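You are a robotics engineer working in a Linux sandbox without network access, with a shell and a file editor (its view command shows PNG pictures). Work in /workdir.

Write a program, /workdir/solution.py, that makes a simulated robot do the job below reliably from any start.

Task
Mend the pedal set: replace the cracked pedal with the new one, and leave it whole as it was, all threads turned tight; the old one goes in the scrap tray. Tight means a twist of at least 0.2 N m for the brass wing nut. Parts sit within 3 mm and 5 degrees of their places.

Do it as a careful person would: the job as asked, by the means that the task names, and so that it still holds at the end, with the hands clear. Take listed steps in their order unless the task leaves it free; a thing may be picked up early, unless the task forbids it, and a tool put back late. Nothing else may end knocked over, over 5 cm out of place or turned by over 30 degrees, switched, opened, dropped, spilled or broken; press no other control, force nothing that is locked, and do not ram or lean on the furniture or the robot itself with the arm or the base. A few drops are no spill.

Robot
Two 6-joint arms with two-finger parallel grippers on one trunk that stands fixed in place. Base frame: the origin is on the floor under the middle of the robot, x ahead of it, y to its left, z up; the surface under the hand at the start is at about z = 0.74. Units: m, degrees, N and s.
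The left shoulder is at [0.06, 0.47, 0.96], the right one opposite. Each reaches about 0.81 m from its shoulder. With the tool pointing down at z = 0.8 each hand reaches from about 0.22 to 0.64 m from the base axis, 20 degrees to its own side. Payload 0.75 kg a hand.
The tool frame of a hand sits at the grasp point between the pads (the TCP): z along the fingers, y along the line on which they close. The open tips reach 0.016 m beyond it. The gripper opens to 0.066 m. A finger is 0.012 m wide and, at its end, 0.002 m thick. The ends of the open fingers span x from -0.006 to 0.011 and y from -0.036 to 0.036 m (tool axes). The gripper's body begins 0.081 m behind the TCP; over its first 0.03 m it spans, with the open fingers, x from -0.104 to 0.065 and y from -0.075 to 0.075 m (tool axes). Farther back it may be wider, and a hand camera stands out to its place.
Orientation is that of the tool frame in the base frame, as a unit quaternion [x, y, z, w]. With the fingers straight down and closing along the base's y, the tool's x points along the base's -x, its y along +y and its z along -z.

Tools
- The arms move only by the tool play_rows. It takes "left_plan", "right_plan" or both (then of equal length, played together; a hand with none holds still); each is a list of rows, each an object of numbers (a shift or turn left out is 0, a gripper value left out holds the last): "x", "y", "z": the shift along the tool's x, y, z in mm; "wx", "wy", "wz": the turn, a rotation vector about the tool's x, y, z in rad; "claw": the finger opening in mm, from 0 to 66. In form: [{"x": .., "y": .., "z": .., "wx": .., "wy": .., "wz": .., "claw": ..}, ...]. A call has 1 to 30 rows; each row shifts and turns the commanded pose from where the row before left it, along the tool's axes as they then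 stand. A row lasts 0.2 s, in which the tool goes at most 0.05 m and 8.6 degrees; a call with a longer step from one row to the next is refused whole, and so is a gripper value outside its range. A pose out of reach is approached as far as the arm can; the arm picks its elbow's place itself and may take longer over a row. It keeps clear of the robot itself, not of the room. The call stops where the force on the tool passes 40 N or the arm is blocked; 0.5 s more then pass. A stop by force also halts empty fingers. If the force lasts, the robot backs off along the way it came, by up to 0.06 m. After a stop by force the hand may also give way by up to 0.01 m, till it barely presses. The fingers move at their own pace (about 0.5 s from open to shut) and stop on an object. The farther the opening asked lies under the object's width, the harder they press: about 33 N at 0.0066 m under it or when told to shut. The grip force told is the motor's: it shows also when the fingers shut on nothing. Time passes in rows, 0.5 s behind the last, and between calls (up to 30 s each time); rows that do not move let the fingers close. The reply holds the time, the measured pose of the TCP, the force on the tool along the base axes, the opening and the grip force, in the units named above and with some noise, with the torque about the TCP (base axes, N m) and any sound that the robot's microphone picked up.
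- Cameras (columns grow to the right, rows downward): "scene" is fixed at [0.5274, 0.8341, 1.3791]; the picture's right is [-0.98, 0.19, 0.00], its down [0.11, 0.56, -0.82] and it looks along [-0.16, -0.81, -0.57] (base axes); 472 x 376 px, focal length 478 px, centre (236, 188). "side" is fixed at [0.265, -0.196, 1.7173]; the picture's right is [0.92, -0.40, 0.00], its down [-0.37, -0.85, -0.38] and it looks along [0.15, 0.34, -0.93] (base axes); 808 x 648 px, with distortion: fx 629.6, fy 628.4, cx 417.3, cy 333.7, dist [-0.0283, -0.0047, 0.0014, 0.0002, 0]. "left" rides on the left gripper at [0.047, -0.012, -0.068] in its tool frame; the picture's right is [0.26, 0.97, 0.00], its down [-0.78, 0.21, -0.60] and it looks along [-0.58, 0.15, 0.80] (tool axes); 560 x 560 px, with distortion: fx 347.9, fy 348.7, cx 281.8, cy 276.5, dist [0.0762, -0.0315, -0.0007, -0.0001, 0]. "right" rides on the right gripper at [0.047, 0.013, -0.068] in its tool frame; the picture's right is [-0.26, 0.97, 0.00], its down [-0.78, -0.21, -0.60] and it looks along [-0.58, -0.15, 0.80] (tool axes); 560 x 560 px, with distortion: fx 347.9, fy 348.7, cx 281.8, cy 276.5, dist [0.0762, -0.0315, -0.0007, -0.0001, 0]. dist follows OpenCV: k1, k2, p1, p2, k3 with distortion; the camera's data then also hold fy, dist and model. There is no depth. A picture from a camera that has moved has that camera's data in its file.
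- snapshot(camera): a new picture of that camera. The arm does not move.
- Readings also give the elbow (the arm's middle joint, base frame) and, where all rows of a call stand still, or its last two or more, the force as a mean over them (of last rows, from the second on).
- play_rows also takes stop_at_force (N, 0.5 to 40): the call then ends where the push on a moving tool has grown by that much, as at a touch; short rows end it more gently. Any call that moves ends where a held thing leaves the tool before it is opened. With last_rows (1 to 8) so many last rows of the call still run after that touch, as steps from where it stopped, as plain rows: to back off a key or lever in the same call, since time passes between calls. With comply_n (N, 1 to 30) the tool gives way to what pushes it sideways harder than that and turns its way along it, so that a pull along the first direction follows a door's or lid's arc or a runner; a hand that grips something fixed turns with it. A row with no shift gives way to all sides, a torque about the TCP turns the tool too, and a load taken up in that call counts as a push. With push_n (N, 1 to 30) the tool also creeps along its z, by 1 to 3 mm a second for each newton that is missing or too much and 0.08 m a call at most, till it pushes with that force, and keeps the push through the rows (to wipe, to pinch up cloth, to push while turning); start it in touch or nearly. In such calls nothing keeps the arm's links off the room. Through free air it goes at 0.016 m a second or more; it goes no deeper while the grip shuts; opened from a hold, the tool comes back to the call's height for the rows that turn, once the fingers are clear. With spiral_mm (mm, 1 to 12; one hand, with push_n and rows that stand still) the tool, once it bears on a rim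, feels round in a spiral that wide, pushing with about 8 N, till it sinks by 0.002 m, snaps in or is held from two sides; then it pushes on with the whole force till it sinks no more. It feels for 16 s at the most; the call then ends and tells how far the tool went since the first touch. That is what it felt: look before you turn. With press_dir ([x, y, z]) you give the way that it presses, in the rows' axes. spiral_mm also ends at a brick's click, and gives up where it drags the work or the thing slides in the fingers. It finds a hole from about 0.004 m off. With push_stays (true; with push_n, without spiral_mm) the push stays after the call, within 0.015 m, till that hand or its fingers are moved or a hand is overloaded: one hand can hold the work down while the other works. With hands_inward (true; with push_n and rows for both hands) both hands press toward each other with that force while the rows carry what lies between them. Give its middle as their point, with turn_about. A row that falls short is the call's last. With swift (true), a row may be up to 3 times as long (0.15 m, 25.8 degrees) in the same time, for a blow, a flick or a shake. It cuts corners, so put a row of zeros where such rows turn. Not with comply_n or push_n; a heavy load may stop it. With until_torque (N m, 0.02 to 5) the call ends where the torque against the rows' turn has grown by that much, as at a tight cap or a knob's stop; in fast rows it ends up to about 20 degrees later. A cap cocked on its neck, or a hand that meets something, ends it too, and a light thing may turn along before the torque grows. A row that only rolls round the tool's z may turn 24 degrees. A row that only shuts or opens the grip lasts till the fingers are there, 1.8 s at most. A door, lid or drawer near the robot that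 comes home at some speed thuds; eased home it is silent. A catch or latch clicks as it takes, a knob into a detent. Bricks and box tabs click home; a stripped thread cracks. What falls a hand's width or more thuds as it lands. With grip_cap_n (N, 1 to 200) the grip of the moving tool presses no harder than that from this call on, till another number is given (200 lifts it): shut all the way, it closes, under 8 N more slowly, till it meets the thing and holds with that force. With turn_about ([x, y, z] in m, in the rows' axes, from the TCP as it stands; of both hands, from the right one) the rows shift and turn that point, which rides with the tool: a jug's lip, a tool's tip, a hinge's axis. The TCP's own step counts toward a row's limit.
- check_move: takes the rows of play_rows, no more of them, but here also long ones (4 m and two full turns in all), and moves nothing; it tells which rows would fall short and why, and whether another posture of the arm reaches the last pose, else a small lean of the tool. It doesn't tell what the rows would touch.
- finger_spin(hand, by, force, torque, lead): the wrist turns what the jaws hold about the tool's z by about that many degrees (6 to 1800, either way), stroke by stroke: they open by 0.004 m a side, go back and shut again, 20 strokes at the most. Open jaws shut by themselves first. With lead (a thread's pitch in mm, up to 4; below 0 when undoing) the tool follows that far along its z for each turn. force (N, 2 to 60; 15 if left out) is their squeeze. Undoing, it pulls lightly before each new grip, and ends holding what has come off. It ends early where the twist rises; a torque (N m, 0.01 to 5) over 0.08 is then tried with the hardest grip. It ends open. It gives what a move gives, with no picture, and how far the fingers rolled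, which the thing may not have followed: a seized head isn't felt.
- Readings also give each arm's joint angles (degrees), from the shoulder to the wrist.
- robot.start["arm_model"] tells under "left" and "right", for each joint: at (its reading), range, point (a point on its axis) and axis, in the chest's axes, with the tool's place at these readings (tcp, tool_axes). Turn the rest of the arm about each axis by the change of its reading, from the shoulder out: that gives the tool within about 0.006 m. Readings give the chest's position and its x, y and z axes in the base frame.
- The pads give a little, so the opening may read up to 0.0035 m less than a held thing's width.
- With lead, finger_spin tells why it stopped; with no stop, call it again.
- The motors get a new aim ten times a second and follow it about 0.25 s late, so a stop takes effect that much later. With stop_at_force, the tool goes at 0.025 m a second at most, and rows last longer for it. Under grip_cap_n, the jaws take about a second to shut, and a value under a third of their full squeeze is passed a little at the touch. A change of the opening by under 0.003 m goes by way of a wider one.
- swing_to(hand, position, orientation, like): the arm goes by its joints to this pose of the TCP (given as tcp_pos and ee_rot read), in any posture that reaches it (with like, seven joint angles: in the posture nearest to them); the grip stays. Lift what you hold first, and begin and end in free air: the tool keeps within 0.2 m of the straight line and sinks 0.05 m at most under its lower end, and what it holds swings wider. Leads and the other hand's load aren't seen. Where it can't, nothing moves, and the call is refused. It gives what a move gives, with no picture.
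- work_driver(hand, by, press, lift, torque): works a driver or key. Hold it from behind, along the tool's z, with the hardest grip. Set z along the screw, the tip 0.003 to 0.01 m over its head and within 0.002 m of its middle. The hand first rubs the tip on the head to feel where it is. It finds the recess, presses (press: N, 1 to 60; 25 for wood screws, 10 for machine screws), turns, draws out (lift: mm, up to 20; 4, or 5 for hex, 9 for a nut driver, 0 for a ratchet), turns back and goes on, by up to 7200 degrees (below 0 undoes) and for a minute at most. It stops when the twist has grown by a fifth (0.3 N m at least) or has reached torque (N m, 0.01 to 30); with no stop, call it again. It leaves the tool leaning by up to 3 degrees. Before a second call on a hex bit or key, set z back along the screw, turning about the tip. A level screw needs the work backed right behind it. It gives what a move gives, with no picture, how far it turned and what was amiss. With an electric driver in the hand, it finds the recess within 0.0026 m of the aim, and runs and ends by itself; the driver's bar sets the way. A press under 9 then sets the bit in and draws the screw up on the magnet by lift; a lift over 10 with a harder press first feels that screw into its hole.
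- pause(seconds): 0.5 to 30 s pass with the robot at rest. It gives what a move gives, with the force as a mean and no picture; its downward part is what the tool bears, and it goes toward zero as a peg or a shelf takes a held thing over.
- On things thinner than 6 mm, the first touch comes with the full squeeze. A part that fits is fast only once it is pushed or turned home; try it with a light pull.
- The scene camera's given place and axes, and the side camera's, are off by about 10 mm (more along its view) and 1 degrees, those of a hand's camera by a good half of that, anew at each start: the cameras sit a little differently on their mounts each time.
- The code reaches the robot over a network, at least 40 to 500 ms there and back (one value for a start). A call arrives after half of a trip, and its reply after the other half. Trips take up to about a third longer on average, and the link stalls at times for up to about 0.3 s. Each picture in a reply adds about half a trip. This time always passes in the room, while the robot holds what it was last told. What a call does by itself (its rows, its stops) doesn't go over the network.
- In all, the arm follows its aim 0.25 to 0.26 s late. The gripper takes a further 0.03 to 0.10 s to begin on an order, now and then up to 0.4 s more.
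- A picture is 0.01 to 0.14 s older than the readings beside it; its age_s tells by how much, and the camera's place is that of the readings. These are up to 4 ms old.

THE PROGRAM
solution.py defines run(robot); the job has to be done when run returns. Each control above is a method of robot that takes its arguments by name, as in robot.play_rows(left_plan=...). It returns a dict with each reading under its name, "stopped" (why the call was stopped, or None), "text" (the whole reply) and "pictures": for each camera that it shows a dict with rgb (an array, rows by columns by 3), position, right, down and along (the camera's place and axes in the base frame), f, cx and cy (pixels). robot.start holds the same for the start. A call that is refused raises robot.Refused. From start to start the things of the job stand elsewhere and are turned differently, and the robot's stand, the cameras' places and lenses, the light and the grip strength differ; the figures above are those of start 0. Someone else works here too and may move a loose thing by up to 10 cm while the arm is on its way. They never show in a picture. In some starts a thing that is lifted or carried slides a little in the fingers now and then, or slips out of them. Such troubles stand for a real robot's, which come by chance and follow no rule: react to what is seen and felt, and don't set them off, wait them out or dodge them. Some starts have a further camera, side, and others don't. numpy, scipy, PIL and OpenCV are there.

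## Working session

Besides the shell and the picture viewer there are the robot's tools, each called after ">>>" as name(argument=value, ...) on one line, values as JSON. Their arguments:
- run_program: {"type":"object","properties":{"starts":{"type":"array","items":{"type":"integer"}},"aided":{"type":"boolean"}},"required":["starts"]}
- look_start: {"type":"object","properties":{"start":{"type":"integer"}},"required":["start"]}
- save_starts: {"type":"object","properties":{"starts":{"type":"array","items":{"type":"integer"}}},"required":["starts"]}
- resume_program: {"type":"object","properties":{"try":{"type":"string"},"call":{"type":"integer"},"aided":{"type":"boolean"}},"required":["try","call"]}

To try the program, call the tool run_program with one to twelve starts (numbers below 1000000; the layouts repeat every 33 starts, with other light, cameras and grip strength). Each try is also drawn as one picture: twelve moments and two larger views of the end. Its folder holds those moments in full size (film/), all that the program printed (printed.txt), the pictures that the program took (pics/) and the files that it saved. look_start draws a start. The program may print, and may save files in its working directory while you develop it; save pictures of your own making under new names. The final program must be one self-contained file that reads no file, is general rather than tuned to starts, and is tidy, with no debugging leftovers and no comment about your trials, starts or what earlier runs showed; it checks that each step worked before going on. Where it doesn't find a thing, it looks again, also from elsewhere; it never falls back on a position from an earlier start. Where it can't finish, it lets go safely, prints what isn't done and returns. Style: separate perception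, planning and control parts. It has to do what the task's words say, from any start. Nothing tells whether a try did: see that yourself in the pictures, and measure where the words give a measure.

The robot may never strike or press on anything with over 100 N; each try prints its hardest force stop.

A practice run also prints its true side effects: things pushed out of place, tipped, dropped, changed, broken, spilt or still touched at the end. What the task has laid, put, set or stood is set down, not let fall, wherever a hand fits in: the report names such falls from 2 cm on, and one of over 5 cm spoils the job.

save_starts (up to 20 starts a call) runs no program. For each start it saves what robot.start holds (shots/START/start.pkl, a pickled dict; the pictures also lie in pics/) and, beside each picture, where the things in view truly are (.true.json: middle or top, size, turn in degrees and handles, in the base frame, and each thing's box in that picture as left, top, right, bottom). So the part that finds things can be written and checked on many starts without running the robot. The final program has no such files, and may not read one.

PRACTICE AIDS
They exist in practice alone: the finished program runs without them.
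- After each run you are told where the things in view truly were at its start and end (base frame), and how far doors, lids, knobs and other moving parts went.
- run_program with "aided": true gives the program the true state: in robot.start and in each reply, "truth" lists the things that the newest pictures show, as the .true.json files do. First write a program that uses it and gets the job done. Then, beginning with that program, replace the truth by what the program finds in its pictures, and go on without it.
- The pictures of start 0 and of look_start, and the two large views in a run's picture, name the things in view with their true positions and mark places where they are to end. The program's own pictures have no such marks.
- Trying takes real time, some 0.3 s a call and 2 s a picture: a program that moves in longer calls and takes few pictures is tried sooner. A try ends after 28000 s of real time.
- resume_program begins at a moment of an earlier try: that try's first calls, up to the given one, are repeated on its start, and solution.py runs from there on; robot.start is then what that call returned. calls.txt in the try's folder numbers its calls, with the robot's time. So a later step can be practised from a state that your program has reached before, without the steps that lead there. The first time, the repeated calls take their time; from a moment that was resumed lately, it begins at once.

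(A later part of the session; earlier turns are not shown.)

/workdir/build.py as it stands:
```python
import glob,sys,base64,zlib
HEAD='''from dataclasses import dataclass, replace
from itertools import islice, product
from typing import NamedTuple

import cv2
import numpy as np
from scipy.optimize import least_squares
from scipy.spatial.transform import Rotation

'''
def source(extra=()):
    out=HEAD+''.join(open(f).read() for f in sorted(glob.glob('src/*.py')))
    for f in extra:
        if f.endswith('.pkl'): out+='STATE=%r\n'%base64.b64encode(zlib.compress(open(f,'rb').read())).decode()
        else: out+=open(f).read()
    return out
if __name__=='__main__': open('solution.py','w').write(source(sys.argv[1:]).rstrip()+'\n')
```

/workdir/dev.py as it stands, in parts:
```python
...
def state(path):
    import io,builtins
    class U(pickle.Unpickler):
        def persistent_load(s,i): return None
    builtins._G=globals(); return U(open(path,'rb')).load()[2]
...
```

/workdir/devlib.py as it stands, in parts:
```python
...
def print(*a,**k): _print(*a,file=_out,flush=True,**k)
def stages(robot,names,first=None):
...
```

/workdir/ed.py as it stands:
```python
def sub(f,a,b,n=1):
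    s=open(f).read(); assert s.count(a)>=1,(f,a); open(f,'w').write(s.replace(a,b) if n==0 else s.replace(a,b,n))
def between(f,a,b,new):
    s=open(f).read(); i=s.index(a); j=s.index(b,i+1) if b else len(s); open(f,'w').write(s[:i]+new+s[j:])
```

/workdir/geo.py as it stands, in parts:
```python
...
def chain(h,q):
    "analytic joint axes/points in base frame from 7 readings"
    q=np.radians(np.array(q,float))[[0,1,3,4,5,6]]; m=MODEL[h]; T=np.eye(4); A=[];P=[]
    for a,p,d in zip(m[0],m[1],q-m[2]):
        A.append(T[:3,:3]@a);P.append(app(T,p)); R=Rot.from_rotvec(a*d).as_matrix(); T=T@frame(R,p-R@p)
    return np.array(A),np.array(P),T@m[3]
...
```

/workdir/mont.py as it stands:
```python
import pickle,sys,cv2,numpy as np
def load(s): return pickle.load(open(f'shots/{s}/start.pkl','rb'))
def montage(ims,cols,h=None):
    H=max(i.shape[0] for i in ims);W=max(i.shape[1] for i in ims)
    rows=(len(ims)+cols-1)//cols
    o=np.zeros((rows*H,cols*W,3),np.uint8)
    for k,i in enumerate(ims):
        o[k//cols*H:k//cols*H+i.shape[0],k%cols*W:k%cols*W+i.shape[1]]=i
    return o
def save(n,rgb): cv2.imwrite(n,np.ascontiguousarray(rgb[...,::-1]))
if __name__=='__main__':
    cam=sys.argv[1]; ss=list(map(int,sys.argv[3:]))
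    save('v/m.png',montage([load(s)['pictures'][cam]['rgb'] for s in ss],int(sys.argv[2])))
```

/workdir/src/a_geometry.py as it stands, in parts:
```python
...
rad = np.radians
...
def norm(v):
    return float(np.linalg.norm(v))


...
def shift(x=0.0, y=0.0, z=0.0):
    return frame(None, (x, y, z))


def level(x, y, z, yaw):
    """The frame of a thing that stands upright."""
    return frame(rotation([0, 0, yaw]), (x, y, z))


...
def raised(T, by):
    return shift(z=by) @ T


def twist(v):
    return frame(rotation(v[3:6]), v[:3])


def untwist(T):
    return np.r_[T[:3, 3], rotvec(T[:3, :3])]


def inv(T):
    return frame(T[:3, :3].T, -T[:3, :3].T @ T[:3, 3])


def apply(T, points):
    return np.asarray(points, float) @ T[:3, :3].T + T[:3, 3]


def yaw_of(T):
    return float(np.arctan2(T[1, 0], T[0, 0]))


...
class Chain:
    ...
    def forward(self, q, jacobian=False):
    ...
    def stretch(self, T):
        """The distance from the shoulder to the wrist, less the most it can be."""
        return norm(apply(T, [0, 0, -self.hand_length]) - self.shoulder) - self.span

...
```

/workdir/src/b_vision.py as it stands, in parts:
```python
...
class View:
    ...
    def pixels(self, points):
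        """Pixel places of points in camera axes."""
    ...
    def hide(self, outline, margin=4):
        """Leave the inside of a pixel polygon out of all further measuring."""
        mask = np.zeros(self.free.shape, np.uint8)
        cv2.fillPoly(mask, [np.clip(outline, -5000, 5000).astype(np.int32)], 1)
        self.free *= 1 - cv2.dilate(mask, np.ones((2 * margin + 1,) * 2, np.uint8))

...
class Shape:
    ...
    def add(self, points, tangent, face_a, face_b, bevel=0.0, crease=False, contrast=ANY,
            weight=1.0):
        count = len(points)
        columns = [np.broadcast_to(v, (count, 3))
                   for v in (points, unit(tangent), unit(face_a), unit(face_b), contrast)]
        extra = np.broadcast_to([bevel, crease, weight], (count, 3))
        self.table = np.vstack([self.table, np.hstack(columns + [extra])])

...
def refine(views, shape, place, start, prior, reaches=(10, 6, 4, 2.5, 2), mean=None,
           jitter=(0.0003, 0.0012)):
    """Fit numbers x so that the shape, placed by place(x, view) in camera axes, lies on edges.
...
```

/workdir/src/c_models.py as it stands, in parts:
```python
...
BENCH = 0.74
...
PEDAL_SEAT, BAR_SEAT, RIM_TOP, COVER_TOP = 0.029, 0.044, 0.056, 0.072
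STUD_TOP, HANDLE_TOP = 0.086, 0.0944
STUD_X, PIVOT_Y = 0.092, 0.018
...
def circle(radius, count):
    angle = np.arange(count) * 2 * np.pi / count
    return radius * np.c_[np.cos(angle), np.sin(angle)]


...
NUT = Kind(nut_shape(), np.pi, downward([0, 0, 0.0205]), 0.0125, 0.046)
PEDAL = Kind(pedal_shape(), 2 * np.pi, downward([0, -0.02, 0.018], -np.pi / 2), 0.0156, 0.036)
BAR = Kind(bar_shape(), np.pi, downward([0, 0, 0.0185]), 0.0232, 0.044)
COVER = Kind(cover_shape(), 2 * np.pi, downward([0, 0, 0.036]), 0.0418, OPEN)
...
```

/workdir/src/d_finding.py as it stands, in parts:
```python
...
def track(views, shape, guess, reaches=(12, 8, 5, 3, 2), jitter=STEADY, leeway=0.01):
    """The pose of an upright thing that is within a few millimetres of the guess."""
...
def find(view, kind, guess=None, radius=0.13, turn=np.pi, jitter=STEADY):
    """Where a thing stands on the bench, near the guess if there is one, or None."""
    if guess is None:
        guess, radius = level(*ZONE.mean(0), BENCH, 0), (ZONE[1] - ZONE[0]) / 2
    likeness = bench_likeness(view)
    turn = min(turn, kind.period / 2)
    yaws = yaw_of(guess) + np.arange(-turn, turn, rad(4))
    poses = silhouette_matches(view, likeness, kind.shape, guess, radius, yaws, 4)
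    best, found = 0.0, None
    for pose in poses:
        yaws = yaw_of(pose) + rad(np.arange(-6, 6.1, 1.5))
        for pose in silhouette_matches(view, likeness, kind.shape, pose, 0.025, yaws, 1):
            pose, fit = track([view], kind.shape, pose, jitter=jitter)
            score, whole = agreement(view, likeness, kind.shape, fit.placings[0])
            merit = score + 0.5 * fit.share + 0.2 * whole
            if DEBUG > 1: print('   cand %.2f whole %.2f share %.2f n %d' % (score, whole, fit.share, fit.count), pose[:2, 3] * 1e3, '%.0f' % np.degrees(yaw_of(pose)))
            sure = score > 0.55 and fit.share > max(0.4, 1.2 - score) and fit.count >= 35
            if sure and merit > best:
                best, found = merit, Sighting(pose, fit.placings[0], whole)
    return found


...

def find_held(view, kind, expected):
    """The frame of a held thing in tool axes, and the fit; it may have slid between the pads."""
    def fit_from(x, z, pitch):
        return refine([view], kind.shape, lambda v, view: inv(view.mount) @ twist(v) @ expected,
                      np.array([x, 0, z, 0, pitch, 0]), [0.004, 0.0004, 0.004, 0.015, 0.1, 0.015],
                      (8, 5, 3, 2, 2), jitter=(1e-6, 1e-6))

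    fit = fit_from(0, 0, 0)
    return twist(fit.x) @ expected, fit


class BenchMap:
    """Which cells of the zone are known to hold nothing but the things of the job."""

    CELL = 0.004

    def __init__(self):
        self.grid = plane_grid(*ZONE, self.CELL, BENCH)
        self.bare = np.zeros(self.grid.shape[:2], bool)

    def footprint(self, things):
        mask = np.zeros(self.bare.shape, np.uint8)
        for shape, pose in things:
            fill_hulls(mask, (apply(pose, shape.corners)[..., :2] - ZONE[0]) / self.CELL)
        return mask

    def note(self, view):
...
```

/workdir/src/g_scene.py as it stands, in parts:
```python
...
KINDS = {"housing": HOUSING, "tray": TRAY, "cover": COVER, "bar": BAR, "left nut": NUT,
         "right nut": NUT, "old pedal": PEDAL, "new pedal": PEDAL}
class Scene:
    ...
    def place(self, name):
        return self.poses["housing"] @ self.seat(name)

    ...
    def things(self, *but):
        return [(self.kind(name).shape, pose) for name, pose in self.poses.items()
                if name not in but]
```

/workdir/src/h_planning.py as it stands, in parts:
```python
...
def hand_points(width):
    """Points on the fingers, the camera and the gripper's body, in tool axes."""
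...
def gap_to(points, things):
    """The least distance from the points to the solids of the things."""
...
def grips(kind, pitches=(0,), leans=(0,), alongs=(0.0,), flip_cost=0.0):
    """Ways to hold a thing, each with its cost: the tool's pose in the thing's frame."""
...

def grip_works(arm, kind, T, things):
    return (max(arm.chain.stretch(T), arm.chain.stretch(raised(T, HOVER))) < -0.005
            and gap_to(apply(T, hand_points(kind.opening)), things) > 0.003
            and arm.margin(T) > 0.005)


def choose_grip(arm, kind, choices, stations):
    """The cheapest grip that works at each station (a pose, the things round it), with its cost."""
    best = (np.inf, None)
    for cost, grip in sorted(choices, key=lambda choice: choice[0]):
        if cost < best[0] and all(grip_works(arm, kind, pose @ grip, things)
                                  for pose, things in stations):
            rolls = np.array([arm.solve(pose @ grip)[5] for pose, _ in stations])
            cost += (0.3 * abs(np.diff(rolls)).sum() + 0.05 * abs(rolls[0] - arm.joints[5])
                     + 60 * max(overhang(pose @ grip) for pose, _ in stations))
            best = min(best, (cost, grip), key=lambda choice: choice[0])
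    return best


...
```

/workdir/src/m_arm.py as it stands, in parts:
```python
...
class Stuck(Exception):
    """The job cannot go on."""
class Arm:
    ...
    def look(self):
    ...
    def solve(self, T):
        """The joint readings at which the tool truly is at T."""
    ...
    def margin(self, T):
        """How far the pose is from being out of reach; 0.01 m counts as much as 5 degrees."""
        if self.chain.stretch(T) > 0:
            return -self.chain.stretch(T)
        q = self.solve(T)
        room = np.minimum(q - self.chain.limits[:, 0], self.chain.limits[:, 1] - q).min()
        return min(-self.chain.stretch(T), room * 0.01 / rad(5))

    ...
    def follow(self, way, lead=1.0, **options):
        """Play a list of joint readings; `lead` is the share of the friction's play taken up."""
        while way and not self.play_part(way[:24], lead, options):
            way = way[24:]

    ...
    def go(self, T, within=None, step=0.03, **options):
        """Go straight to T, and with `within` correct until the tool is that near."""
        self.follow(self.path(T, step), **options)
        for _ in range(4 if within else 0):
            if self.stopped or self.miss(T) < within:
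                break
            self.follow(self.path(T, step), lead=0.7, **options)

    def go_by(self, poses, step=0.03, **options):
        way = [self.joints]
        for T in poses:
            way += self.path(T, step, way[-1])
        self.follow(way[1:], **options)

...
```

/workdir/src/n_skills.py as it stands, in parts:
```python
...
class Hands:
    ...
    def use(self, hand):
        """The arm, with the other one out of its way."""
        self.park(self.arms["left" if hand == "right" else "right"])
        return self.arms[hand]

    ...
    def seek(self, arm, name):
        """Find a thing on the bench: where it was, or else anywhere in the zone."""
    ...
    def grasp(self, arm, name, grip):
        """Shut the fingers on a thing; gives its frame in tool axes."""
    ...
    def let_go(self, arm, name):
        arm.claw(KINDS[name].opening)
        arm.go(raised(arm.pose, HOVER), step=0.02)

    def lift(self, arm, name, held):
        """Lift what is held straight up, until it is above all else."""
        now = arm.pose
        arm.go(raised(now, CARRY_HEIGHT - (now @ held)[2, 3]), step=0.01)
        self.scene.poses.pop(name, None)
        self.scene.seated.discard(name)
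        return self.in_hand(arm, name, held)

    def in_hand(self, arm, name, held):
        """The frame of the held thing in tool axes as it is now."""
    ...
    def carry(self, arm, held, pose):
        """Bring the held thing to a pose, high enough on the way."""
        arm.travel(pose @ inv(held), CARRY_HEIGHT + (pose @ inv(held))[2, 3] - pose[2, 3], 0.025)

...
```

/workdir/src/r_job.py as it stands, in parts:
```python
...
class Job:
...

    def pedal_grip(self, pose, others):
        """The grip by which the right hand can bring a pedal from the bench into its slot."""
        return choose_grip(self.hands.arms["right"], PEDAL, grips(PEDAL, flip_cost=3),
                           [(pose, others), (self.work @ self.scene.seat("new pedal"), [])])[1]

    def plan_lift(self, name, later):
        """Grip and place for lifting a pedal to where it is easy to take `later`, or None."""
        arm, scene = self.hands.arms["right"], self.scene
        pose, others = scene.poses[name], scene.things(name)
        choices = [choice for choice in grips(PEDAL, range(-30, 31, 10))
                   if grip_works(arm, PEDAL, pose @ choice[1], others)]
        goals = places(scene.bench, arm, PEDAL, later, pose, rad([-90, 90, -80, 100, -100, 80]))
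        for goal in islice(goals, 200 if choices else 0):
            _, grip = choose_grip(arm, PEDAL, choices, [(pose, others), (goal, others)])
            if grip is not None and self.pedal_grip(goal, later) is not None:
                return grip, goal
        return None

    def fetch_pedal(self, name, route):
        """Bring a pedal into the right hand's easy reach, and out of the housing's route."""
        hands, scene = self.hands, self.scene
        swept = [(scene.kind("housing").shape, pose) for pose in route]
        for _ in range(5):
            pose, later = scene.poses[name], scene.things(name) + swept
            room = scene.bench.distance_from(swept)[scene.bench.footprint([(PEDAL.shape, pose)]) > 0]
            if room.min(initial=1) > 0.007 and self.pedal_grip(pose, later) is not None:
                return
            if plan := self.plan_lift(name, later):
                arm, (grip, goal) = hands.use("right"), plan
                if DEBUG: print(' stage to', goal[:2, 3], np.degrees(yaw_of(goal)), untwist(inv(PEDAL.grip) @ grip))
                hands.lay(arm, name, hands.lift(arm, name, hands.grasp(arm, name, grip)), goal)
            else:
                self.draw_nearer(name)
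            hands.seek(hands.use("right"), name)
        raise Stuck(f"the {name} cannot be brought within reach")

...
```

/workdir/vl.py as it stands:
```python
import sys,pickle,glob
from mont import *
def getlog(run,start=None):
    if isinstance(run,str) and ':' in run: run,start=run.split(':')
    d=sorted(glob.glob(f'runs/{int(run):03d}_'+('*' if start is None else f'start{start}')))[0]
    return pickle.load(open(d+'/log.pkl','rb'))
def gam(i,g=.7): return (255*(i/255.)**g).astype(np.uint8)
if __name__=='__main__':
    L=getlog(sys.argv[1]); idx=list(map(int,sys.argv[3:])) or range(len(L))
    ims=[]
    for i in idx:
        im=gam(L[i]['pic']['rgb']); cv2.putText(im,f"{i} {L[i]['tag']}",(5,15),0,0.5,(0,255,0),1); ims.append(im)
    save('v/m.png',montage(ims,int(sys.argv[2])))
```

View /workdir/v/m.png

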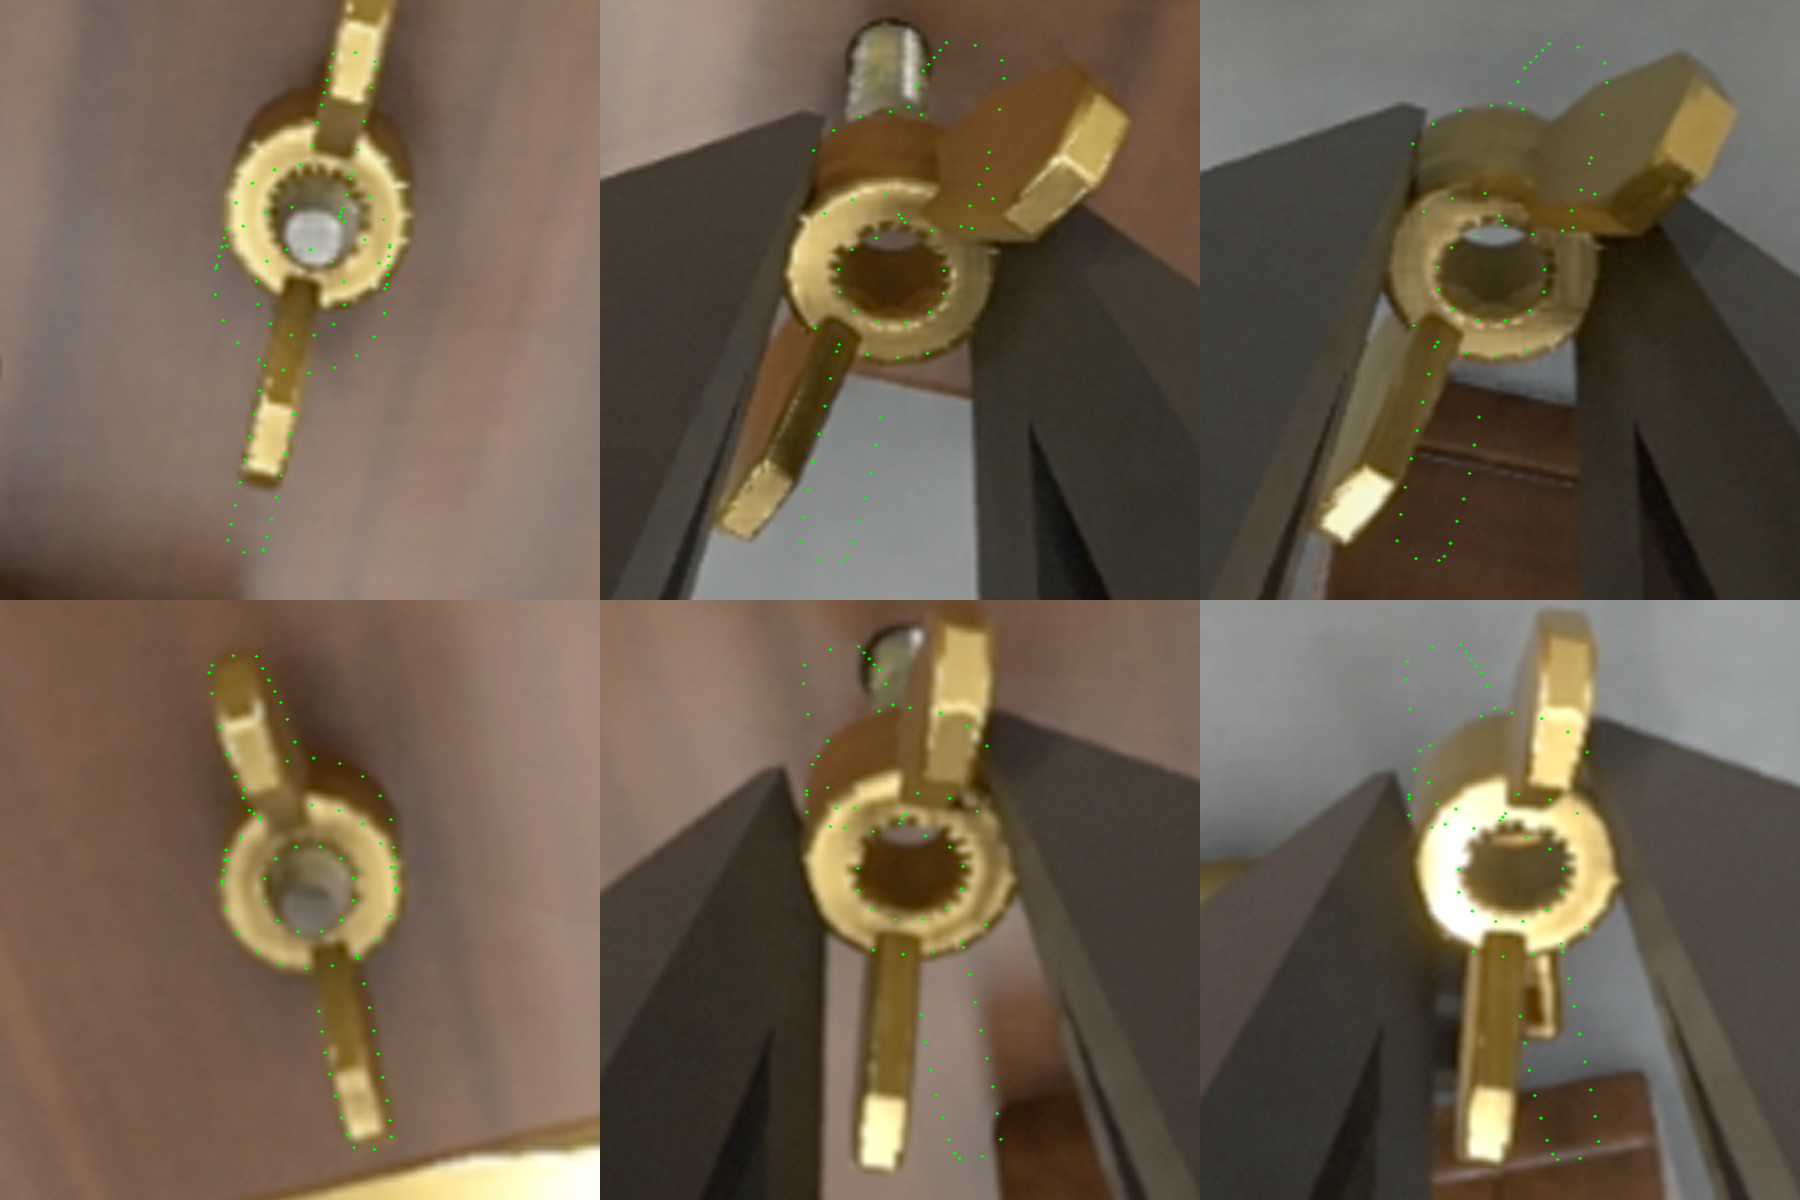

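```bash
cd /workdir
python3 - <<'EOF'
from ed import *
between('src/d_finding.py','def find_held','class BenchMap','''def find_held(view, kind, expected):
    """The frame of a held thing in tool axes, and the fit; it may have slid between the pads."""
    def fit_from(x, z, pitch, spin):
        start = twist(np.array([x, 0, z, 0, rad(pitch), 0])) @ expected @ level(0, 0, 0, rad(spin))

        def held(v):
            return twist(np.r_[v[:5], 0]) @ start @ level(0, 0, 0, v[5])

        fit = refine([view], kind.shape, lambda v, view: inv(view.mount) @ held(v), np.zeros(6),
                     [0.004, 0.0004, 0.004, 0.015, 0.06, 0.2 if kind is NUT else 0.015],
                     (10, 6, 4, 2.5, 2), jitter=(1e-6, 1e-6))
        return held(fit.x), fit

    def best(fits):
        return max(fits, key=lambda found: found[1].count)

    spins = (0, -22, 22) if kind is NUT else (0,)
    return best(fit_from(0, 0, 0, spin) for spin in spins)


def hide_held(view, kind, held):
    for corners in apply(inv(view.mount) @ held, kind.shape.corners):
        view.hide(cv2.convexHull(view.pixels(corners).astype(np.float32))[:, 0], 6)


''')
sub('src/m_arm.py','    def go_by(','''    def trim(self, T, point, within=0.00025):
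        """Turn the wrist alone, whose joints stick least, till a point of the tool is over its
        place in T and the tool is turned as T is."""
        for _ in range(6):
            now, J = self.chain.forward(self.joints + self.offsets, True)
            error = np.r_[(apply(T, point) - apply(now, point))[:2], yaw_of(T @ inv(now))]
            if DEBUG > 1: print('    trim', error * 1e3)
            if norm(error * [1, 1, 0.09]) < within:
                break
            move = J[:3, 3:] + np.cross(J[3:, 3:].T, now[:3, :3] @ point).T
            turn = np.linalg.solve(np.vstack([move[:2], J[5, 3:]]), error)
            self.follow([self.joints + np.r_[0, 0, 0, turn]], lead=0.8)

    def go_by(''')
EOF
cat > src/o_fitting.py <<'EOF'
# ======================================================================================
# Control: fitting parts into the housing
# ======================================================================================

# For each kind of part: the heights over the bench at which it has to enter something,
# and the points of its underside that do.
GATES = {PEDAL: ((RIM_TOP, 0.0435), [[0, -0.06, 0], [0, PIVOT_Y, 0], [0, 0.06, 0]]),
         BAR: ((STUD_TOP,), [[-STUD_X, 0, 0], [STUD_X, 0, 0]]),
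         COVER: ((STUD_TOP,), [[-STUD_X, PIVOT_Y, 0], [STUD_X, PIVOT_Y, 0]]),
         NUT: ((STUD_TOP,), [[0, 0, 0]])}
SEARCH = np.vstack([np.zeros((2, 2)), circle(0.0013, 6), circle(0.0025, 10)])


def at_height(pose, height):
    return raised(pose, BENCH + height - pose[2, 3])


def aim(hands, arm, name, held):
    """With the part over its place, see both anew; gives the part's frame in tool axes."""
    kind, scene = KINDS[name], hands.scene
    view = hands.look(arm)
    held, fit = find_held(view, kind, held)
    if DEBUG: print('  aim held share %.2f n %d' % (fit.share, fit.count), fit.x * 1e3)
    if kind is not COVER:
        hide_held(view, kind, held)
        pose, fit = track([view], scene.kind("housing").shape, scene.poses["housing"], (8, 5, 3, 2))
        if DEBUG: print('  aim track share %.2f n %d' % (fit.share, fit.count), fit.x * 1e3, fit.spread * 1e3)
        if fit.share > 0.6 and fit.count > 30:
            scene.poses["housing"] = pose
    return held


def pass_gates(hands, arm, name, held, goal):
    """Lower the part through each narrow place; tells whether it went, and how it is held."""
    gates, points = GATES[KINDS[name]]
    for gate in gates:
        middle = apply(held, np.mean(points, 0))
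        for above in (0.006, 0.0025):
            T = at_height(goal, gate + above) @ inv(held)
            arm.go(raised(arm.pose, min(0, T[2, 3] - arm.pose[2, 3])), step=0.003)
            if DEBUG: print('   above', untwist(inv(at_height(goal, gate + above)) @ arm.pose @ held) * 1e3)
            arm.trim(T, middle)
            if DEBUG: print('   trimmed', untwist(inv(at_height(goal, gate + above)) @ arm.pose @ held) * 1e3)
        arm.go(raised(arm.pose, BENCH + gate - 0.005 - (arm.pose @ held)[2, 3]), step=0.002)
        held = hands.in_hand(arm, name, held)
        depth = BENCH + gate - apply(arm.pose @ held, points)[:, 2]
        if DEBUG: print('   gate', depth * 1e3, untwist(inv(goal) @ arm.pose @ held) * 1e3, arm.force)
        if depth.min() < 0.002:
            return False, held
    return True, held


def insert(hands, arm, name, held, turn=np.eye(4)):
    """Bring a held part into its place; gives its frame in tool axes."""
    scene, gate = hands.scene, GATES[KINDS[name]][0][0]
    hands.carry(arm, held, at_height(scene.place(name) @ turn, gate + 0.02))
    for offset in SEARCH:
        held = aim(hands, arm, name, held)
        goal = scene.place(name) @ shift(*offset) @ turn
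        arm.go(at_height(goal, gate + 0.012) @ inv(held), within=0.0012, step=0.005)
        through, held = pass_gates(hands, arm, name, held, goal)
        if through:
            return held
        arm.go(raised(arm.pose, BENCH + gate + 0.02 - (arm.pose @ held)[2, 3]), step=0.005)
    raise Stuck(f"the {name} does not go in")


def set_home(hands, arm, name, held):
    """Lower a part that is in its guides all the way, and let go."""
    seat = hands.scene.place(name)
    while (left := (arm.pose @ held)[2, 3] - seat[2, 3]) > 0.001:
        before = arm.pose
        arm.go(raised(before, -min(left + 0.0015, 0.012)), step=0.003)
        if DEBUG: print('   down', apply(inv(seat) @ arm.pose, held[:3, 3]) * 1e3, arm.force)
        if before[2, 3] - arm.pose[2, 3] < 0.001:
            break
    held = hands.in_hand(arm, name, held)
    if DEBUG: print('   home', untwist(inv(seat) @ arm.pose @ held) * 1e3)
    hands.scene.seated.add(name)
    hands.let_go(arm, name)


EOF
cat > e.py <<'EOF'
def pedal(J):
    h=J.hands; arm=h.use('right'); n='new pedal'
    h.seek(arm,n); g=J.pedal_grip(J.scene.poses[n],J.scene.things(n)); print(untwist(inv(PEDAL.grip)@g))
    set_home(h,arm,n,insert(h,arm,n,h.lift(arm,n,h.grasp(arm,n,g))))
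def part(n):
    def f(J):
        h=J.hands; hand,g,spot=J.spots[n]; arm=h.use(hand); h.seek(arm,'housing'); h.seek(arm,n)
        set_home(h,arm,n,insert(h,arm,n,h.lift(arm,n,h.grasp(arm,n,g))))
    return f
DEBUG=2
def run(robot): stages(robot,[('_pedal',pedal),('_bar',part('bar')),('covered',part('cover'))])
EOF
python3 build.py devlib.py runs/017_start28/state_apart.pkl e.py
```

```text
(no output)
```

>>> resume_program(try="017_start28", call=501, aided=true)

```text
start 28: the program ran to its end; ended at 699 s after 2 calls; force stops 0; side effects: none; picture: runs/018_start28/film.png
truly, at the start (base frame, m): pedal housing middle [0.453, 0.217, 0.783], turned -91.0 degrees; left pedal middle [0.424, 0.284, 0.779], turned -91.0 degrees; middle pedal middle [0.423, 0.217, 0.779], turned -91.0 degrees; new pedal middle [0.381, -0.015, 0.75], turned 78.0 degrees; housing cover middle [0.453, 0.217, 0.815], turned -91.0 degrees; brass wing nut middle [0.472, 0.309, 0.822], turned -91.0 degrees; brass wing nut middle [0.47, 0.125, 0.822], turned -91.0 degrees; cracked pedal middle [0.422, 0.151, 0.779], turned -91.0 degrees; brass scrap top [0.427, -0.202, 0.744], turned -90.0 degrees; felt hammer head middle [0.339, 0.565, 0.779], turned -90.0 degrees; scrap tray middle [0.427, -0.202, 0.754], turned -90.0 degrees; hammer rest rail middle [0.432, 0.492, 0.748], turned -1.0 degrees; felt hammer head middle [0.339, 0.597, 0.779], turned -90.0 degrees; felt hammer head middle [0.339, 0.629, 0.779], turned -90.0 degrees; felt hammer head middle [0.339, 0.661, 0.779], turned -90.0 degrees; head rack middle [0.335, 0.645, 0.761], turned -90.0 degrees
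truly, at the end (base frame, m): pedal housing middle [0.349, 0.068, 0.783], turned -91.0 degrees; left pedal middle [0.321, 0.135, 0.779], turned -91.0 degrees; middle pedal middle [0.32, 0.069, 0.779], turned -91.0 degrees; new pedal middle [0.407, -0.098, 0.75], turned 79.0 degrees; keeper bar middle [0.388, 0.399, 0.746], turned 180.0 degrees; housing cover middle [0.408, 0.287, 0.759], turned 180.0 degrees; brass wing nut middle [0.462, 0.192, 0.749], turned -23.0 degrees; brass wing nut middle [0.283, -0.125, 0.749], turned -112.0 degrees; cracked pedal middle [0.428, -0.201, 0.754], turned -90.0 degrees; brass scrap top [0.427, -0.202, 0.744], turned -90.0 degrees; scrap tray middle [0.427, -0.202, 0.754], turned -90.0 degrees; felt hammer head middle [0.339, 0.565, 0.779], turned -90.0 degrees; felt hammer head middle [0.339, 0.597, 0.779], turned -90.0 degrees; felt hammer head middle [0.339, 0.629, 0.779], turned -90.0 degrees; hammer rest rail middle [0.432, 0.492, 0.748], turned -1.0 degrees; felt hammer head middle [0.339, 0.661, 0.779], turned -90.0 degrees
truly, parts that move: white mailer left outer wall turns from 90 (shut) to 0 (open) degrees: -0 at the start, -0 to -0 on the way, -0 at the end; white mailer left wall top turns from 90 (shut) to 0 (open) degrees: 0 at the start, 0 to 0 on the way, 0 at the end; white mailer left inner wall turns from 90 (shut) to 0 (open) degrees: 0 at the start, 0 to 0 on the way, 0 at the end; white mailer front wall turns from 90 (shut) to 0 (open) degrees: 0 at the start, 0 to 0 on the way, 0 at the end; white mailer left back ear turns from 90 (shut) to 0 (open) degrees: 0 at the start, 0 to 0 on the way, 0 at the end; white mailer back wall turns from 90 (shut) to 0 (open) degrees: -0 at the start, -0 to -0 on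 the way, -0 at the end
FAILED _pedal 503 ValueError('matmul: Input operand 1 does not have enough dimensions (has 0, gufunc core with signature (n?,k),(k,m?)->(n?,m?) requires 1)')
```

```bash
cd /workdir && tail -20 runs/018_start28/trace.txt | cut -c1-200; ls src; cat e.py
```

```text
== _pedal call 501 t 697 cpu 1
   cand 0.78 whole 1.00 share 0.69 n 99 [375.32 -98.85] 80
   cand 0.52 whole 1.00 share 0.29 n 41 [ 416.25 -104.8 ] -100
   cand 0.40 whole 0.73 share 0.41 n 51 [ 423.39 -106.24] 80
   cand 0.38 whole 0.96 share 0.28 n 37 [ 455.69 -111.64] -100
 seek new pedal True (array([375.32, -98.85]), '79.6', '1.00')
Traceback (most recent call last):
  File "solution.py", line 1853, in stages
    print('==',name,'call',R.n,'t %.0f'%R.last['t'],'cpu %.0f'%time.process_time()); R.tag=name; f(J)
                                                                                                 ~^^^
  File "solution.py", line 1862, in pedal
    h.seek(arm,n); g=J.pedal_grip(J.scene.poses[n],J.scene.things(n)); print(untwist(inv(PEDAL.grip)@g))
                                                                                     ~~~~~~~~~~~~~~~^~
ValueError: matmul: Input operand 1 does not have enough dimensions (has 0, gufunc core with signature (n?,k),(k,m?)->(n?,m?) requires 1)

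a_geometry.py
b_vision.py
c_models.py
d_finding.py
e_hand_eye.py
g_scene.py
h_planning.py
m_arm.py
n_skills.py
o_fitting.py
p_threads.py
r_job.py
def pedal(J):
    h=J.hands; arm=h.use('right'); n='new pedal'
    h.seek(arm,n); g=J.pedal_grip(J.scene.poses[n],J.scene.things(n)); print(untwist(inv(PEDAL.grip)@g))
    set_home(h,arm,n,insert(h,arm,n,h.lift(arm,n,h.grasp(arm,n,g))))
def part(n):
    def f(J):
        h=J.hands; hand,g,spot=J.spots[n]; arm=h.use(hand); h.seek(arm,'housing'); h.seek(arm,n)
        set_home(h,arm,n,insert(h,arm,n,h.lift(arm,n,h.grasp(arm,n,g))))
    return f
DEBUG=2
def run(robot): stages(robot,[('_pedal',pedal),('_bar',part('bar')),('covered',part('cover'))])
```

```bash
cd /workdir && cat > t19.py <<'EOF'
from dev import *
J=state('runs/017_start28/state_apart.pkl'); S=J.scene; arm=J.hands.arms['right']
for n,T in S.poses.items(): print(n,T[:3,3],np.degrees(yaw_of(T)).round(1))
P=level(.37532,-.09885,BENCH,rad(79.6))
for c,g in grips(PEDAL,flip_cost=3):
    for nm,T in (('bench',P@g),('slot',J.work@S.seat('new pedal')@g)):
        print(c,nm,arm.chain.stretch(T),arm.margin(T),np.degrees(arm.solve(T)).round(),[(n,round(gap_to(apply(T,hand_points(.036)),[(S.kind(n).shape,p)]),4)) for n,p in S.poses.items()])
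print(np.degrees(arm.chain.limits))
EOF
python3 t19.py
```

```text
housing [0.344 0.069 0.74 ] -90.9
tray [ 0.422 -0.2    0.74 ] 0.3
new pedal [ 0.372 -0.101  0.74 ] 79.8
left nut [0.463 0.196 0.74 ] 180.0
right nut [ 0.279 -0.124  0.74 ] 90.0
cover [0.407 0.292 0.74 ] 180.0
bar [0.383 0.404 0.74 ] 180.0
old pedal [ 0.452 -0.193  0.744] -89.7
0.0 bench -0.10852076722772341 0.05072104413204387 [48. 45. 81. -0. 53. 61.] [('housing', np.float64(0.0028)), ('tray', np.float64(0.0218)), ('new pedal', np.float64(0.0082)), ('left nut', np.float64(0.2406)), ('right nut', np.float64(0.0683)), ('cover', np.float64(0.2553)), ('bar', np.float64(0.4181)), ('old pedal', np.float64(0.0509))]
0.0 slot -0.05056401520884912 0.03460096892081517 [  60.   53.   58.   -0.   68. -116.] [('housing', np.float64(0.0047)), ('tray', np.float64(0.1346)), ('new pedal', np.float64(0.0757)), ('left nut', np.float64(0.161)), ('right nut', np.float64(0.1041)), ('cover', np.float64(0.1776)), ('bar', np.float64(0.3267)), ('old pedal', np.float64(0.1653))]
3.0 bench -0.10852076722772341 0.050766988938272264 [  48.   45.   81.   -0.   53. -119.] [('housing', np.float64(0.0025)), ('tray', np.float64(0.0214)), ('new pedal', np.float64(0.0082)), ('left nut', np.float64(0.2405)), ('right nut', np.float64(0.0817)), ('cover', np.float64(0.2487)), ('bar', np.float64(0.4112)), ('old pedal', np.float64(0.0512))]
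3.0 slot -0.05056401520884912 0.034536794740008855 [60. 53. 58. -0. 68. 64.] [('housing', np.float64(0.0041)), ('tray', np.float64(0.1346)), ('new pedal', np.float64(0.0759)), ('left nut', np.float64(0.1546)), ('right nut', np.float64(0.1048)), ('cover', np.float64(0.1776)), ('bar', np.float64(0.3267)), ('old pedal', np.float64(0.1633))]
[[-175.  175.]
 [-104.   70.]
 [   2.  178.]
 [-175.  175.]
 [-105.  126.]
 [-175.  175.]]
```

```bash
cd /workdir && python3 - <<'EOF'
from ed import *
f='src/h_planning.py'
sub(f,"def grip_works(arm, kind, T, things):","def grip_works(arm, kind, T, things, clearance=0.004):")
sub(f,"things) > 0.003\n","things) > clearance\n")
sub(f,"def choose_grip(arm, kind, choices, stations):","def choose_grip(arm, kind, choices, stations, clearance=0.004):")
sub(f,"all(grip_works(arm, kind, pose @ grip, things)\n","all(grip_works(arm, kind, pose @ grip, things, clearance)\n")
f='src/r_job.py'
sub(f,"def pedal_grip(self, pose, others):","def pedal_grip(self, pose, others, clearance):")
sub(f,"""[(pose, others), (self.work @ self.scene.seat("new pedal"), [])])[1]""","""[(pose, others), (self.work @ self.scene.seat("new pedal"), [])],
                           clearance)[1]""")
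sub(f,"self.pedal_grip(goal, later) is","self.pedal_grip(goal, later, 0.011) is")
sub(f,"self.pedal_grip(pose, later) is","self.pedal_grip(pose, later, 0.004) is")
sub('e.py',"J.scene.things(n))","J.scene.things(n),.001)")
sub('src/d_finding.py',"if DEBUG > 1: print('   cand","if DEBUG > 2: print('   cand")
EOF
python3 build.py devlib.py runs/017_start28/state_apart.pkl e.py
```

```text
(no output)
```

>>> resume_program(try="017_start28", call=501, aided=true)

```text
start 28: the program ran to its end; ended at 940 s after 231 calls; force stops 0; side effects: none; picture: runs/019_start28/film.png
truly, at the start (base frame, m): pedal housing middle [0.453, 0.217, 0.783], turned -91.0 degrees; left pedal middle [0.424, 0.284, 0.779], turned -91.0 degrees; middle pedal middle [0.423, 0.217, 0.779], turned -91.0 degrees; new pedal middle [0.381, -0.015, 0.75], turned 78.0 degrees; housing cover middle [0.453, 0.217, 0.815], turned -91.0 degrees; brass wing nut middle [0.472, 0.309, 0.822], turned -91.0 degrees; brass wing nut middle [0.47, 0.125, 0.822], turned -91.0 degrees; cracked pedal middle [0.422, 0.151, 0.779], turned -91.0 degrees; brass scrap top [0.427, -0.202, 0.744], turned -90.0 degrees; felt hammer head middle [0.339, 0.565, 0.779], turned -90.0 degrees; scrap tray middle [0.427, -0.202, 0.754], turned -90.0 degrees; hammer rest rail middle [0.432, 0.492, 0.748], turned -1.0 degrees; felt hammer head middle [0.339, 0.597, 0.779], turned -90.0 degrees; felt hammer head middle [0.339, 0.629, 0.779], turned -90.0 degrees; felt hammer head middle [0.339, 0.661, 0.779], turned -90.0 degrees; head rack middle [0.335, 0.645, 0.761], turned -90.0 degrees
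truly, at the end (base frame, m): pedal housing middle [0.349, 0.067, 0.783], turned -91.0 degrees; left pedal middle [0.321, 0.134, 0.779], turned -91.0 degrees; middle pedal middle [0.32, 0.067, 0.779], turned -91.0 degrees; new pedal middle [0.319, 0.0, 0.779], turned -91.0 degrees; keeper bar middle [0.367, 0.067, 0.79], turned -91.0 degrees; housing cover middle [0.349, 0.067, 0.815], turned -91.0 degrees; brass wing nut middle [0.462, 0.192, 0.749], turned -23.0 degrees; brass wing nut middle [0.283, -0.125, 0.749], turned -112.0 degrees; cracked pedal middle [0.428, -0.201, 0.754], turned -90.0 degrees; brass scrap top [0.427, -0.202, 0.744], turned -90.0 degrees; white mailer left front ear middle [0.268, -0.464, 0.741], turned to -0.0 degrees (shut 90.0, open 0.0); white mailer left outer wall middle [0.355, -0.457, 0.741], turned to -0.0 degrees (shut 90.0, open 0.0); white mailer left wall top middle [0.355, -0.425, 0.741], turned to 0.0 degrees (shut 90.0, open 0.0); white mailer left inner wall middle [0.355, -0.393, 0.741], turned to 0.0 degrees (shut 90.0, open 0.0); white mailer front wall middle [0.267, -0.58, 0.741], turned to 0.0 degrees (shut 90.0, open 0.0); white mailer middle [0.355, -0.58, 0.741], turned -90.0 degrees
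truly, parts that move: white mailer left inner wall turns from 90 (shut) to 0 (open) degrees: 0 at the start, 0 to 0 on the way, 0 at the end; white mailer left wall top turns from 90 (shut) to 0 (open) degrees: 0 at the start, 0 to 0 on the way, 0 at the end; white mailer left outer wall turns from 90 (shut) to 0 (open) degrees: -0 at the start, -0 to -0 on the way, -0 at the end; white mailer left front ear turns from 90 (shut) to 0 (open) degrees: -0 at the start, -0 to -0 on the way, -0 at the end; white mailer front wall turns from 90 (shut) to 0 (open) degrees: 0 at the start, 0 to 0 on the way, 0 at the end
done 732 t 940
```

```bash
cd /workdir && cat runs/019_start28/trace.txt | cut -c1-170 | head -150
```

```text
== _pedal call 501 t 697 cpu 1
 seek new pedal True (array([373.48, -99.62]), '79.8', '0.72')
[0. 0. 0. 0. 0. 0.]
  recheck new pedal [ 1.04  0.85 -0.28]
  reach new pedal [ 0.19 -0.41  0.45  2.45  3.1  -2.69]
  width 0.016
  held new pedal share 0.78 n 64 [ 1.19  0.1  -0.69 15.01 -7.98 -1.04] [0.06 0.09 0.18 6.04 1.53 0.88]
  aim held share 0.88 n 71 [ 0.03  0.19 -0.43 -4.84  2.05 -1.5 ]
  aim track share 0.81 n 74 [-0.49 -0.16 -1.95] [0.35 0.34 1.39]
   above [-0.29 -1.19  0.53  0.68  5.68 -1.92]
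    trim [ 1.18 -0.3   1.92]
    trim [ 1.04 -0.31 -6.05]
    trim [-0.1   1.79  2.11]
    trim [0.92 0.42 2.03]
    trim [1.26 1.19 2.06]
    trim [-1.16  0.13 -1.93]
   trimmed [ 0.09 -0.29 -4.38 10.72  5.43  3.94]
   above [-0.01 -0.29 -0.88 10.72  5.43  3.94]
    trim [ 0.29 -0.04 -3.97]
    trim [-0.09 -1.19 -0.01]
    trim [ 0.39  1.45 -1.88]
    trim [0.29 0.81 4.05]
    trim [ 0.52 -1.1  -0.03]
    trim [ 0.39 -0.97 -4.  ]
   trimmed [-0.58  1.88 -0.8  20.87  7.17 -0.11]
  held new pedal share 0.85 n 69 [-0.01 -0.07  0.05 -4.35  0.86 -0.62] [0.04 0.08 0.17 6.47 1.46 0.83]
   gate [5.43 3.74 2.82] [-0.67  1.7  22.87 21.78  2.81 -0.86] [-2.5 -5.7 -1.8]
   above [-0.97  1.6   1.37 21.79  2.81 -0.86]
    trim [-1.61 -0.94  0.84]
    trim [-0.06  1.29 -1.07]
    trim [0.94 1.34 0.87]
    trim [ 0.5  -0.12 -1.16]
    trim [-0.23 -0.88 -1.19]
    trim [-0.57 -0.88 -1.17]
   trimmed [ 0.41  0.57 -2.85 13.62 -5.02 -2.87]
   above [ 0.55  0.58  0.55 13.64 -5.03 -4.87]
    trim [-0.56  0.59  4.9 ]
    trim [ 0.74 -0.01  2.82]
    trim [ 0.6  -0.35 -1.17]
    trim [-1.54 -0.43 -7.12]
    trim [1.48 1.39 2.87]
    trim [-0.71  0.83 -1.05]
   trimmed [-0.29 -0.31 -1.15  9.7   1.09 -2.83]
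  held new pedal share 0.75 n 61 [-0.11 -0.07  0.21 -3.56  1.49  0.11] [0.06 0.08 0.16 5.97 1.43 0.8 ]
   gate [ 0.08 -1.11 -1.75] [-1.21  0.07 15.33 15.3   1.44 -0.78] [-2.7 -5.3  7. ]
  aim held share 0.88 n 71 [ 0.05  0.07 -0.24  3.43  1.25  0.85]
  aim track share 0.78 n 63 [ 0.63  0.08 -0.17] [0.35 0.34 1.44]
   above [ 0.98  0.82  0.64  2.22  3.34 -1.42]
    trim [-0.8   1.01  1.42]
    trim [0.36 0.93 1.43]
    trim [1.06 1.8  1.45]
    trim [ 0.09 -0.39 -4.57]
    trim [-0.35 -0.67 -6.57]
    trim [ 0.22 -0.81 -2.58]
   trimmed [ 0.99 -1.3  -4.7   0.31  5.35 -1.47]
   above [ 0.99 -1.3  -1.2   0.31  5.35 -1.47]
    trim [1.32 0.98 1.47]
    trim [-0.96  0.17 -0.51]
    trim [ 0.15  0.5  -0.52]
    trim [ 1.02 -0.56  1.43]
    trim [ 0.68 -0.52  1.43]
    trim [-1.26  0.11 -0.51]
   trimmed [-0.43  0.52 -0.16  8.41  9.17  0.49]
  held new pedal share 0.83 n 68 [-0.07 -0.09  0.34 -0.7  -5.84  0.29] [0.04 0.08 0.17 5.97 1.49 0.8 ]
   gate [-0.69 -0.9  -1.01] [-1.63  0.94 27.85  2.72 16.48 -1.19] [-3.7 -9.5  3.7]
  aim held share 0.88 n 71 [ 0.11  0.03 -0.19  1.54 -0.45  0.81]
  aim track share 0.78 n 66 [ 0.28 -0.07 -0.03] [0.33 0.34 1.41]
   above [ 0.61 -0.39  2.41  4.12  3.91 -6.4 ]
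    trim [0.4  0.64 6.39]
    trim [0.64 1.79 4.44]
    trim [-0.67 -0.77 -1.64]
    trim [ 0.4  -0.21 -1.61]
    trim [ 0.74  1.63 -1.55]
    trim [0.5  0.72 4.43]
   trimmed [-1.44  0.65 -0.73  8.15  7.83  1.58]
   above [-3.27  1.8   1.22 12.33 17.75  3.6 ]
    trim [-1.85 -3.25 -3.71]
    trim [1.07 1.41 0.48]
    trim [0.43 0.57 2.49]
    trim [-1.08 -2.31  0.4 ]
    trim [-0.28 -0.29 -1.48]
    trim [ 1.72 -0.47 -1.51]
   trimmed [-0.43 -1.91 -2.19  8.01 -6.28  1.44]
  held new pedal share 0.84 n 69 [-0.05 -0.07  0.1  -3.46 -1.95  0.14] [0.04 0.08 0.16 5.9  1.45 0.76]
   gate [6.27 5.63 5.29] [ -0.19  -3.43  21.22   8.11 -13.87  -0.6 ] [-2.2 -3.  -0.4]
   above [ -0.4   -3.13   0.22   8.1  -13.87  -0.6 ]
    trim [ 3.12 -0.45  0.66]
    trim [ 0.8  -0.42 -1.15]
    trim [ 0.57 -0.41 -1.12]
    trim [ 0.69 -0.43 -0.97]
    trim [ 0.59 -0.43 -0.97]
    trim [ 0.31 -0.42 -0.89]
   trimmed [ -0.3   -0.28  -0.62  32.29 -16.52   1.11]
   above [ -0.41   0.79   1.86  36.32 -16.62   1.07]
    trim [-0.8  -0.41 -0.76]
    trim [-0.5  -0.14 -0.78]
    trim [-0.5  -0.04 -0.78]
    trim [-0.16 -0.14 -0.82]
   trimmed [ -0.14   0.16   0.61  34.35 -14.57   1.08]
  held new pedal share 0.79 n 64 [ 0.07  0.06 -0.08  0.23  1.56 -1.07] [0.07 0.09 0.18 6.37 1.54 0.83]
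   gate [ 1.44 -1.21 -2.63] [ -0.18  -0.27  15.09  33.93 -14.29   0.03] [-0.2  1.5  4.8]
  aim held share 0.83 n 68 [-0.14 -0.05  0.11 -3.74  2.66  0.31]
  aim track share 0.82 n 63 [1.26 0.25 0.64] [0.35 0.34 1.46]
   above [ 1.38 -0.86  1.51 -3.77  3.32  2.41]
    trim [ 0.88  1.35 -2.4 ]
    trim [ 1.76  1.43 -0.42]
    trim [ 0.88 -0.14 -0.42]
    trim [-1.88 -1.    3.62]
    trim [0.21 0.85 3.65]
    trim [0.98 2.19 1.65]
   trimmed [-0.6   0.36 -1.47  4.49 13.12  2.33]
   above [-2.68  1.21  2.08  8.69 23.04  2.35]
    trim [-1.25 -2.67 -2.45]
    trim [0.98 0.89 1.62]
    trim [-0.14 -0.3   1.63]
    trim [-0.47 -0.02 -0.34]
    trim [ 0.3   0.17 -0.36]
    trim [0.54 1.23 1.66]
   trimmed [-0.33  0.23 -0.9   2.45 11.16  0.32]
  held new pedal share 0.84 n 68 [ 0.08  0.06 -0.18  2.37  1.25 -0.9 ] [0.04 0.08 0.17 6.04 1.47 0.81]
   gate [4.41 3.63 3.22] [-2.12  1.13 23.19  9.92 23.39  1.36] [-0.4  1.3  0.5]
   above [-1.22  0.67 -1.28  5.85 19.47 -0.66]
    trim [-0.69 -1.2   0.6 ]
    trim [ 0.38  0.24 -1.35]
    trim [ 0.38  0.24 -1.35]
    trim [-0.39 -0.81  2.63]
    trim [-0.15  0.37  0.69]
    trim [0.92 0.2  0.67]
   trimmed [-0.61 -0.15 -3.59  3.71 11.49  1.31]
   above [-0.51 -0.15 -0.19  3.71 11.49  1.31]
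    trim [ 0.14 -0.52 -1.33]
    trim [ 0.    0.02 -1.29]
   trimmed [ 0.03 -0.   -0.85  5.7   9.43  1.26]
  held new pedal share 0.81 n 66 [ 0.   -0.08  0.13 -2.53 -1.16  1.29] [0.06 0.08 0.16 6.11 1.44 0.8 ]
   gate [5.08 4.55 4.27] [-0.23  0.03  9.83  6.68 10.83  0.46] [ 0.2  2.2 -0.1]
   down [ 0.15 -0.67  0.79] [-0.8 -0.7  3.9]
  held new pedal share 0.83 n 67 [ 0.58  0.06 -0.16  4.84 -1.74  0.28] [0.04 0.08 0.15 6.59 1.46 0.81]
   home [ 0.13 -0.12  0.92  3.   15.66  0.72]
== _bar call 651 t 834 cpu 4
 seek housing True (array([352.65,  69.32]), '-90.9', '0.81')
 seek bar True (array([387.13, 403.37]), '-180.0', '1.00')
  recheck bar [0.28 0.11 0.83]
  reach bar [ 0.21 -0.07 -0.67  2.04 -8.48  1.73]
  width 0.023
  held bar share 0.92 n 79 [-0.04  0.02  0.59 -2.15  2.5   0.59] [ 0.57  0.09  0.18 10.05  2.21  0.54]
  aim held share 0.97 n 83 [-0.21 -0.06 -0.09  0.34  2.23  0.67]
  aim track share 0.94 n 65 [-0.45 -0.99  0.82] [0.34 0.36 1.45]
   above [ 1.17  0.25 -0.29 -0.19 -2.39  1.64]
    trim [-0.24  1.17 -1.64]
    trim [ 0.12 -0.9   1.22]
```

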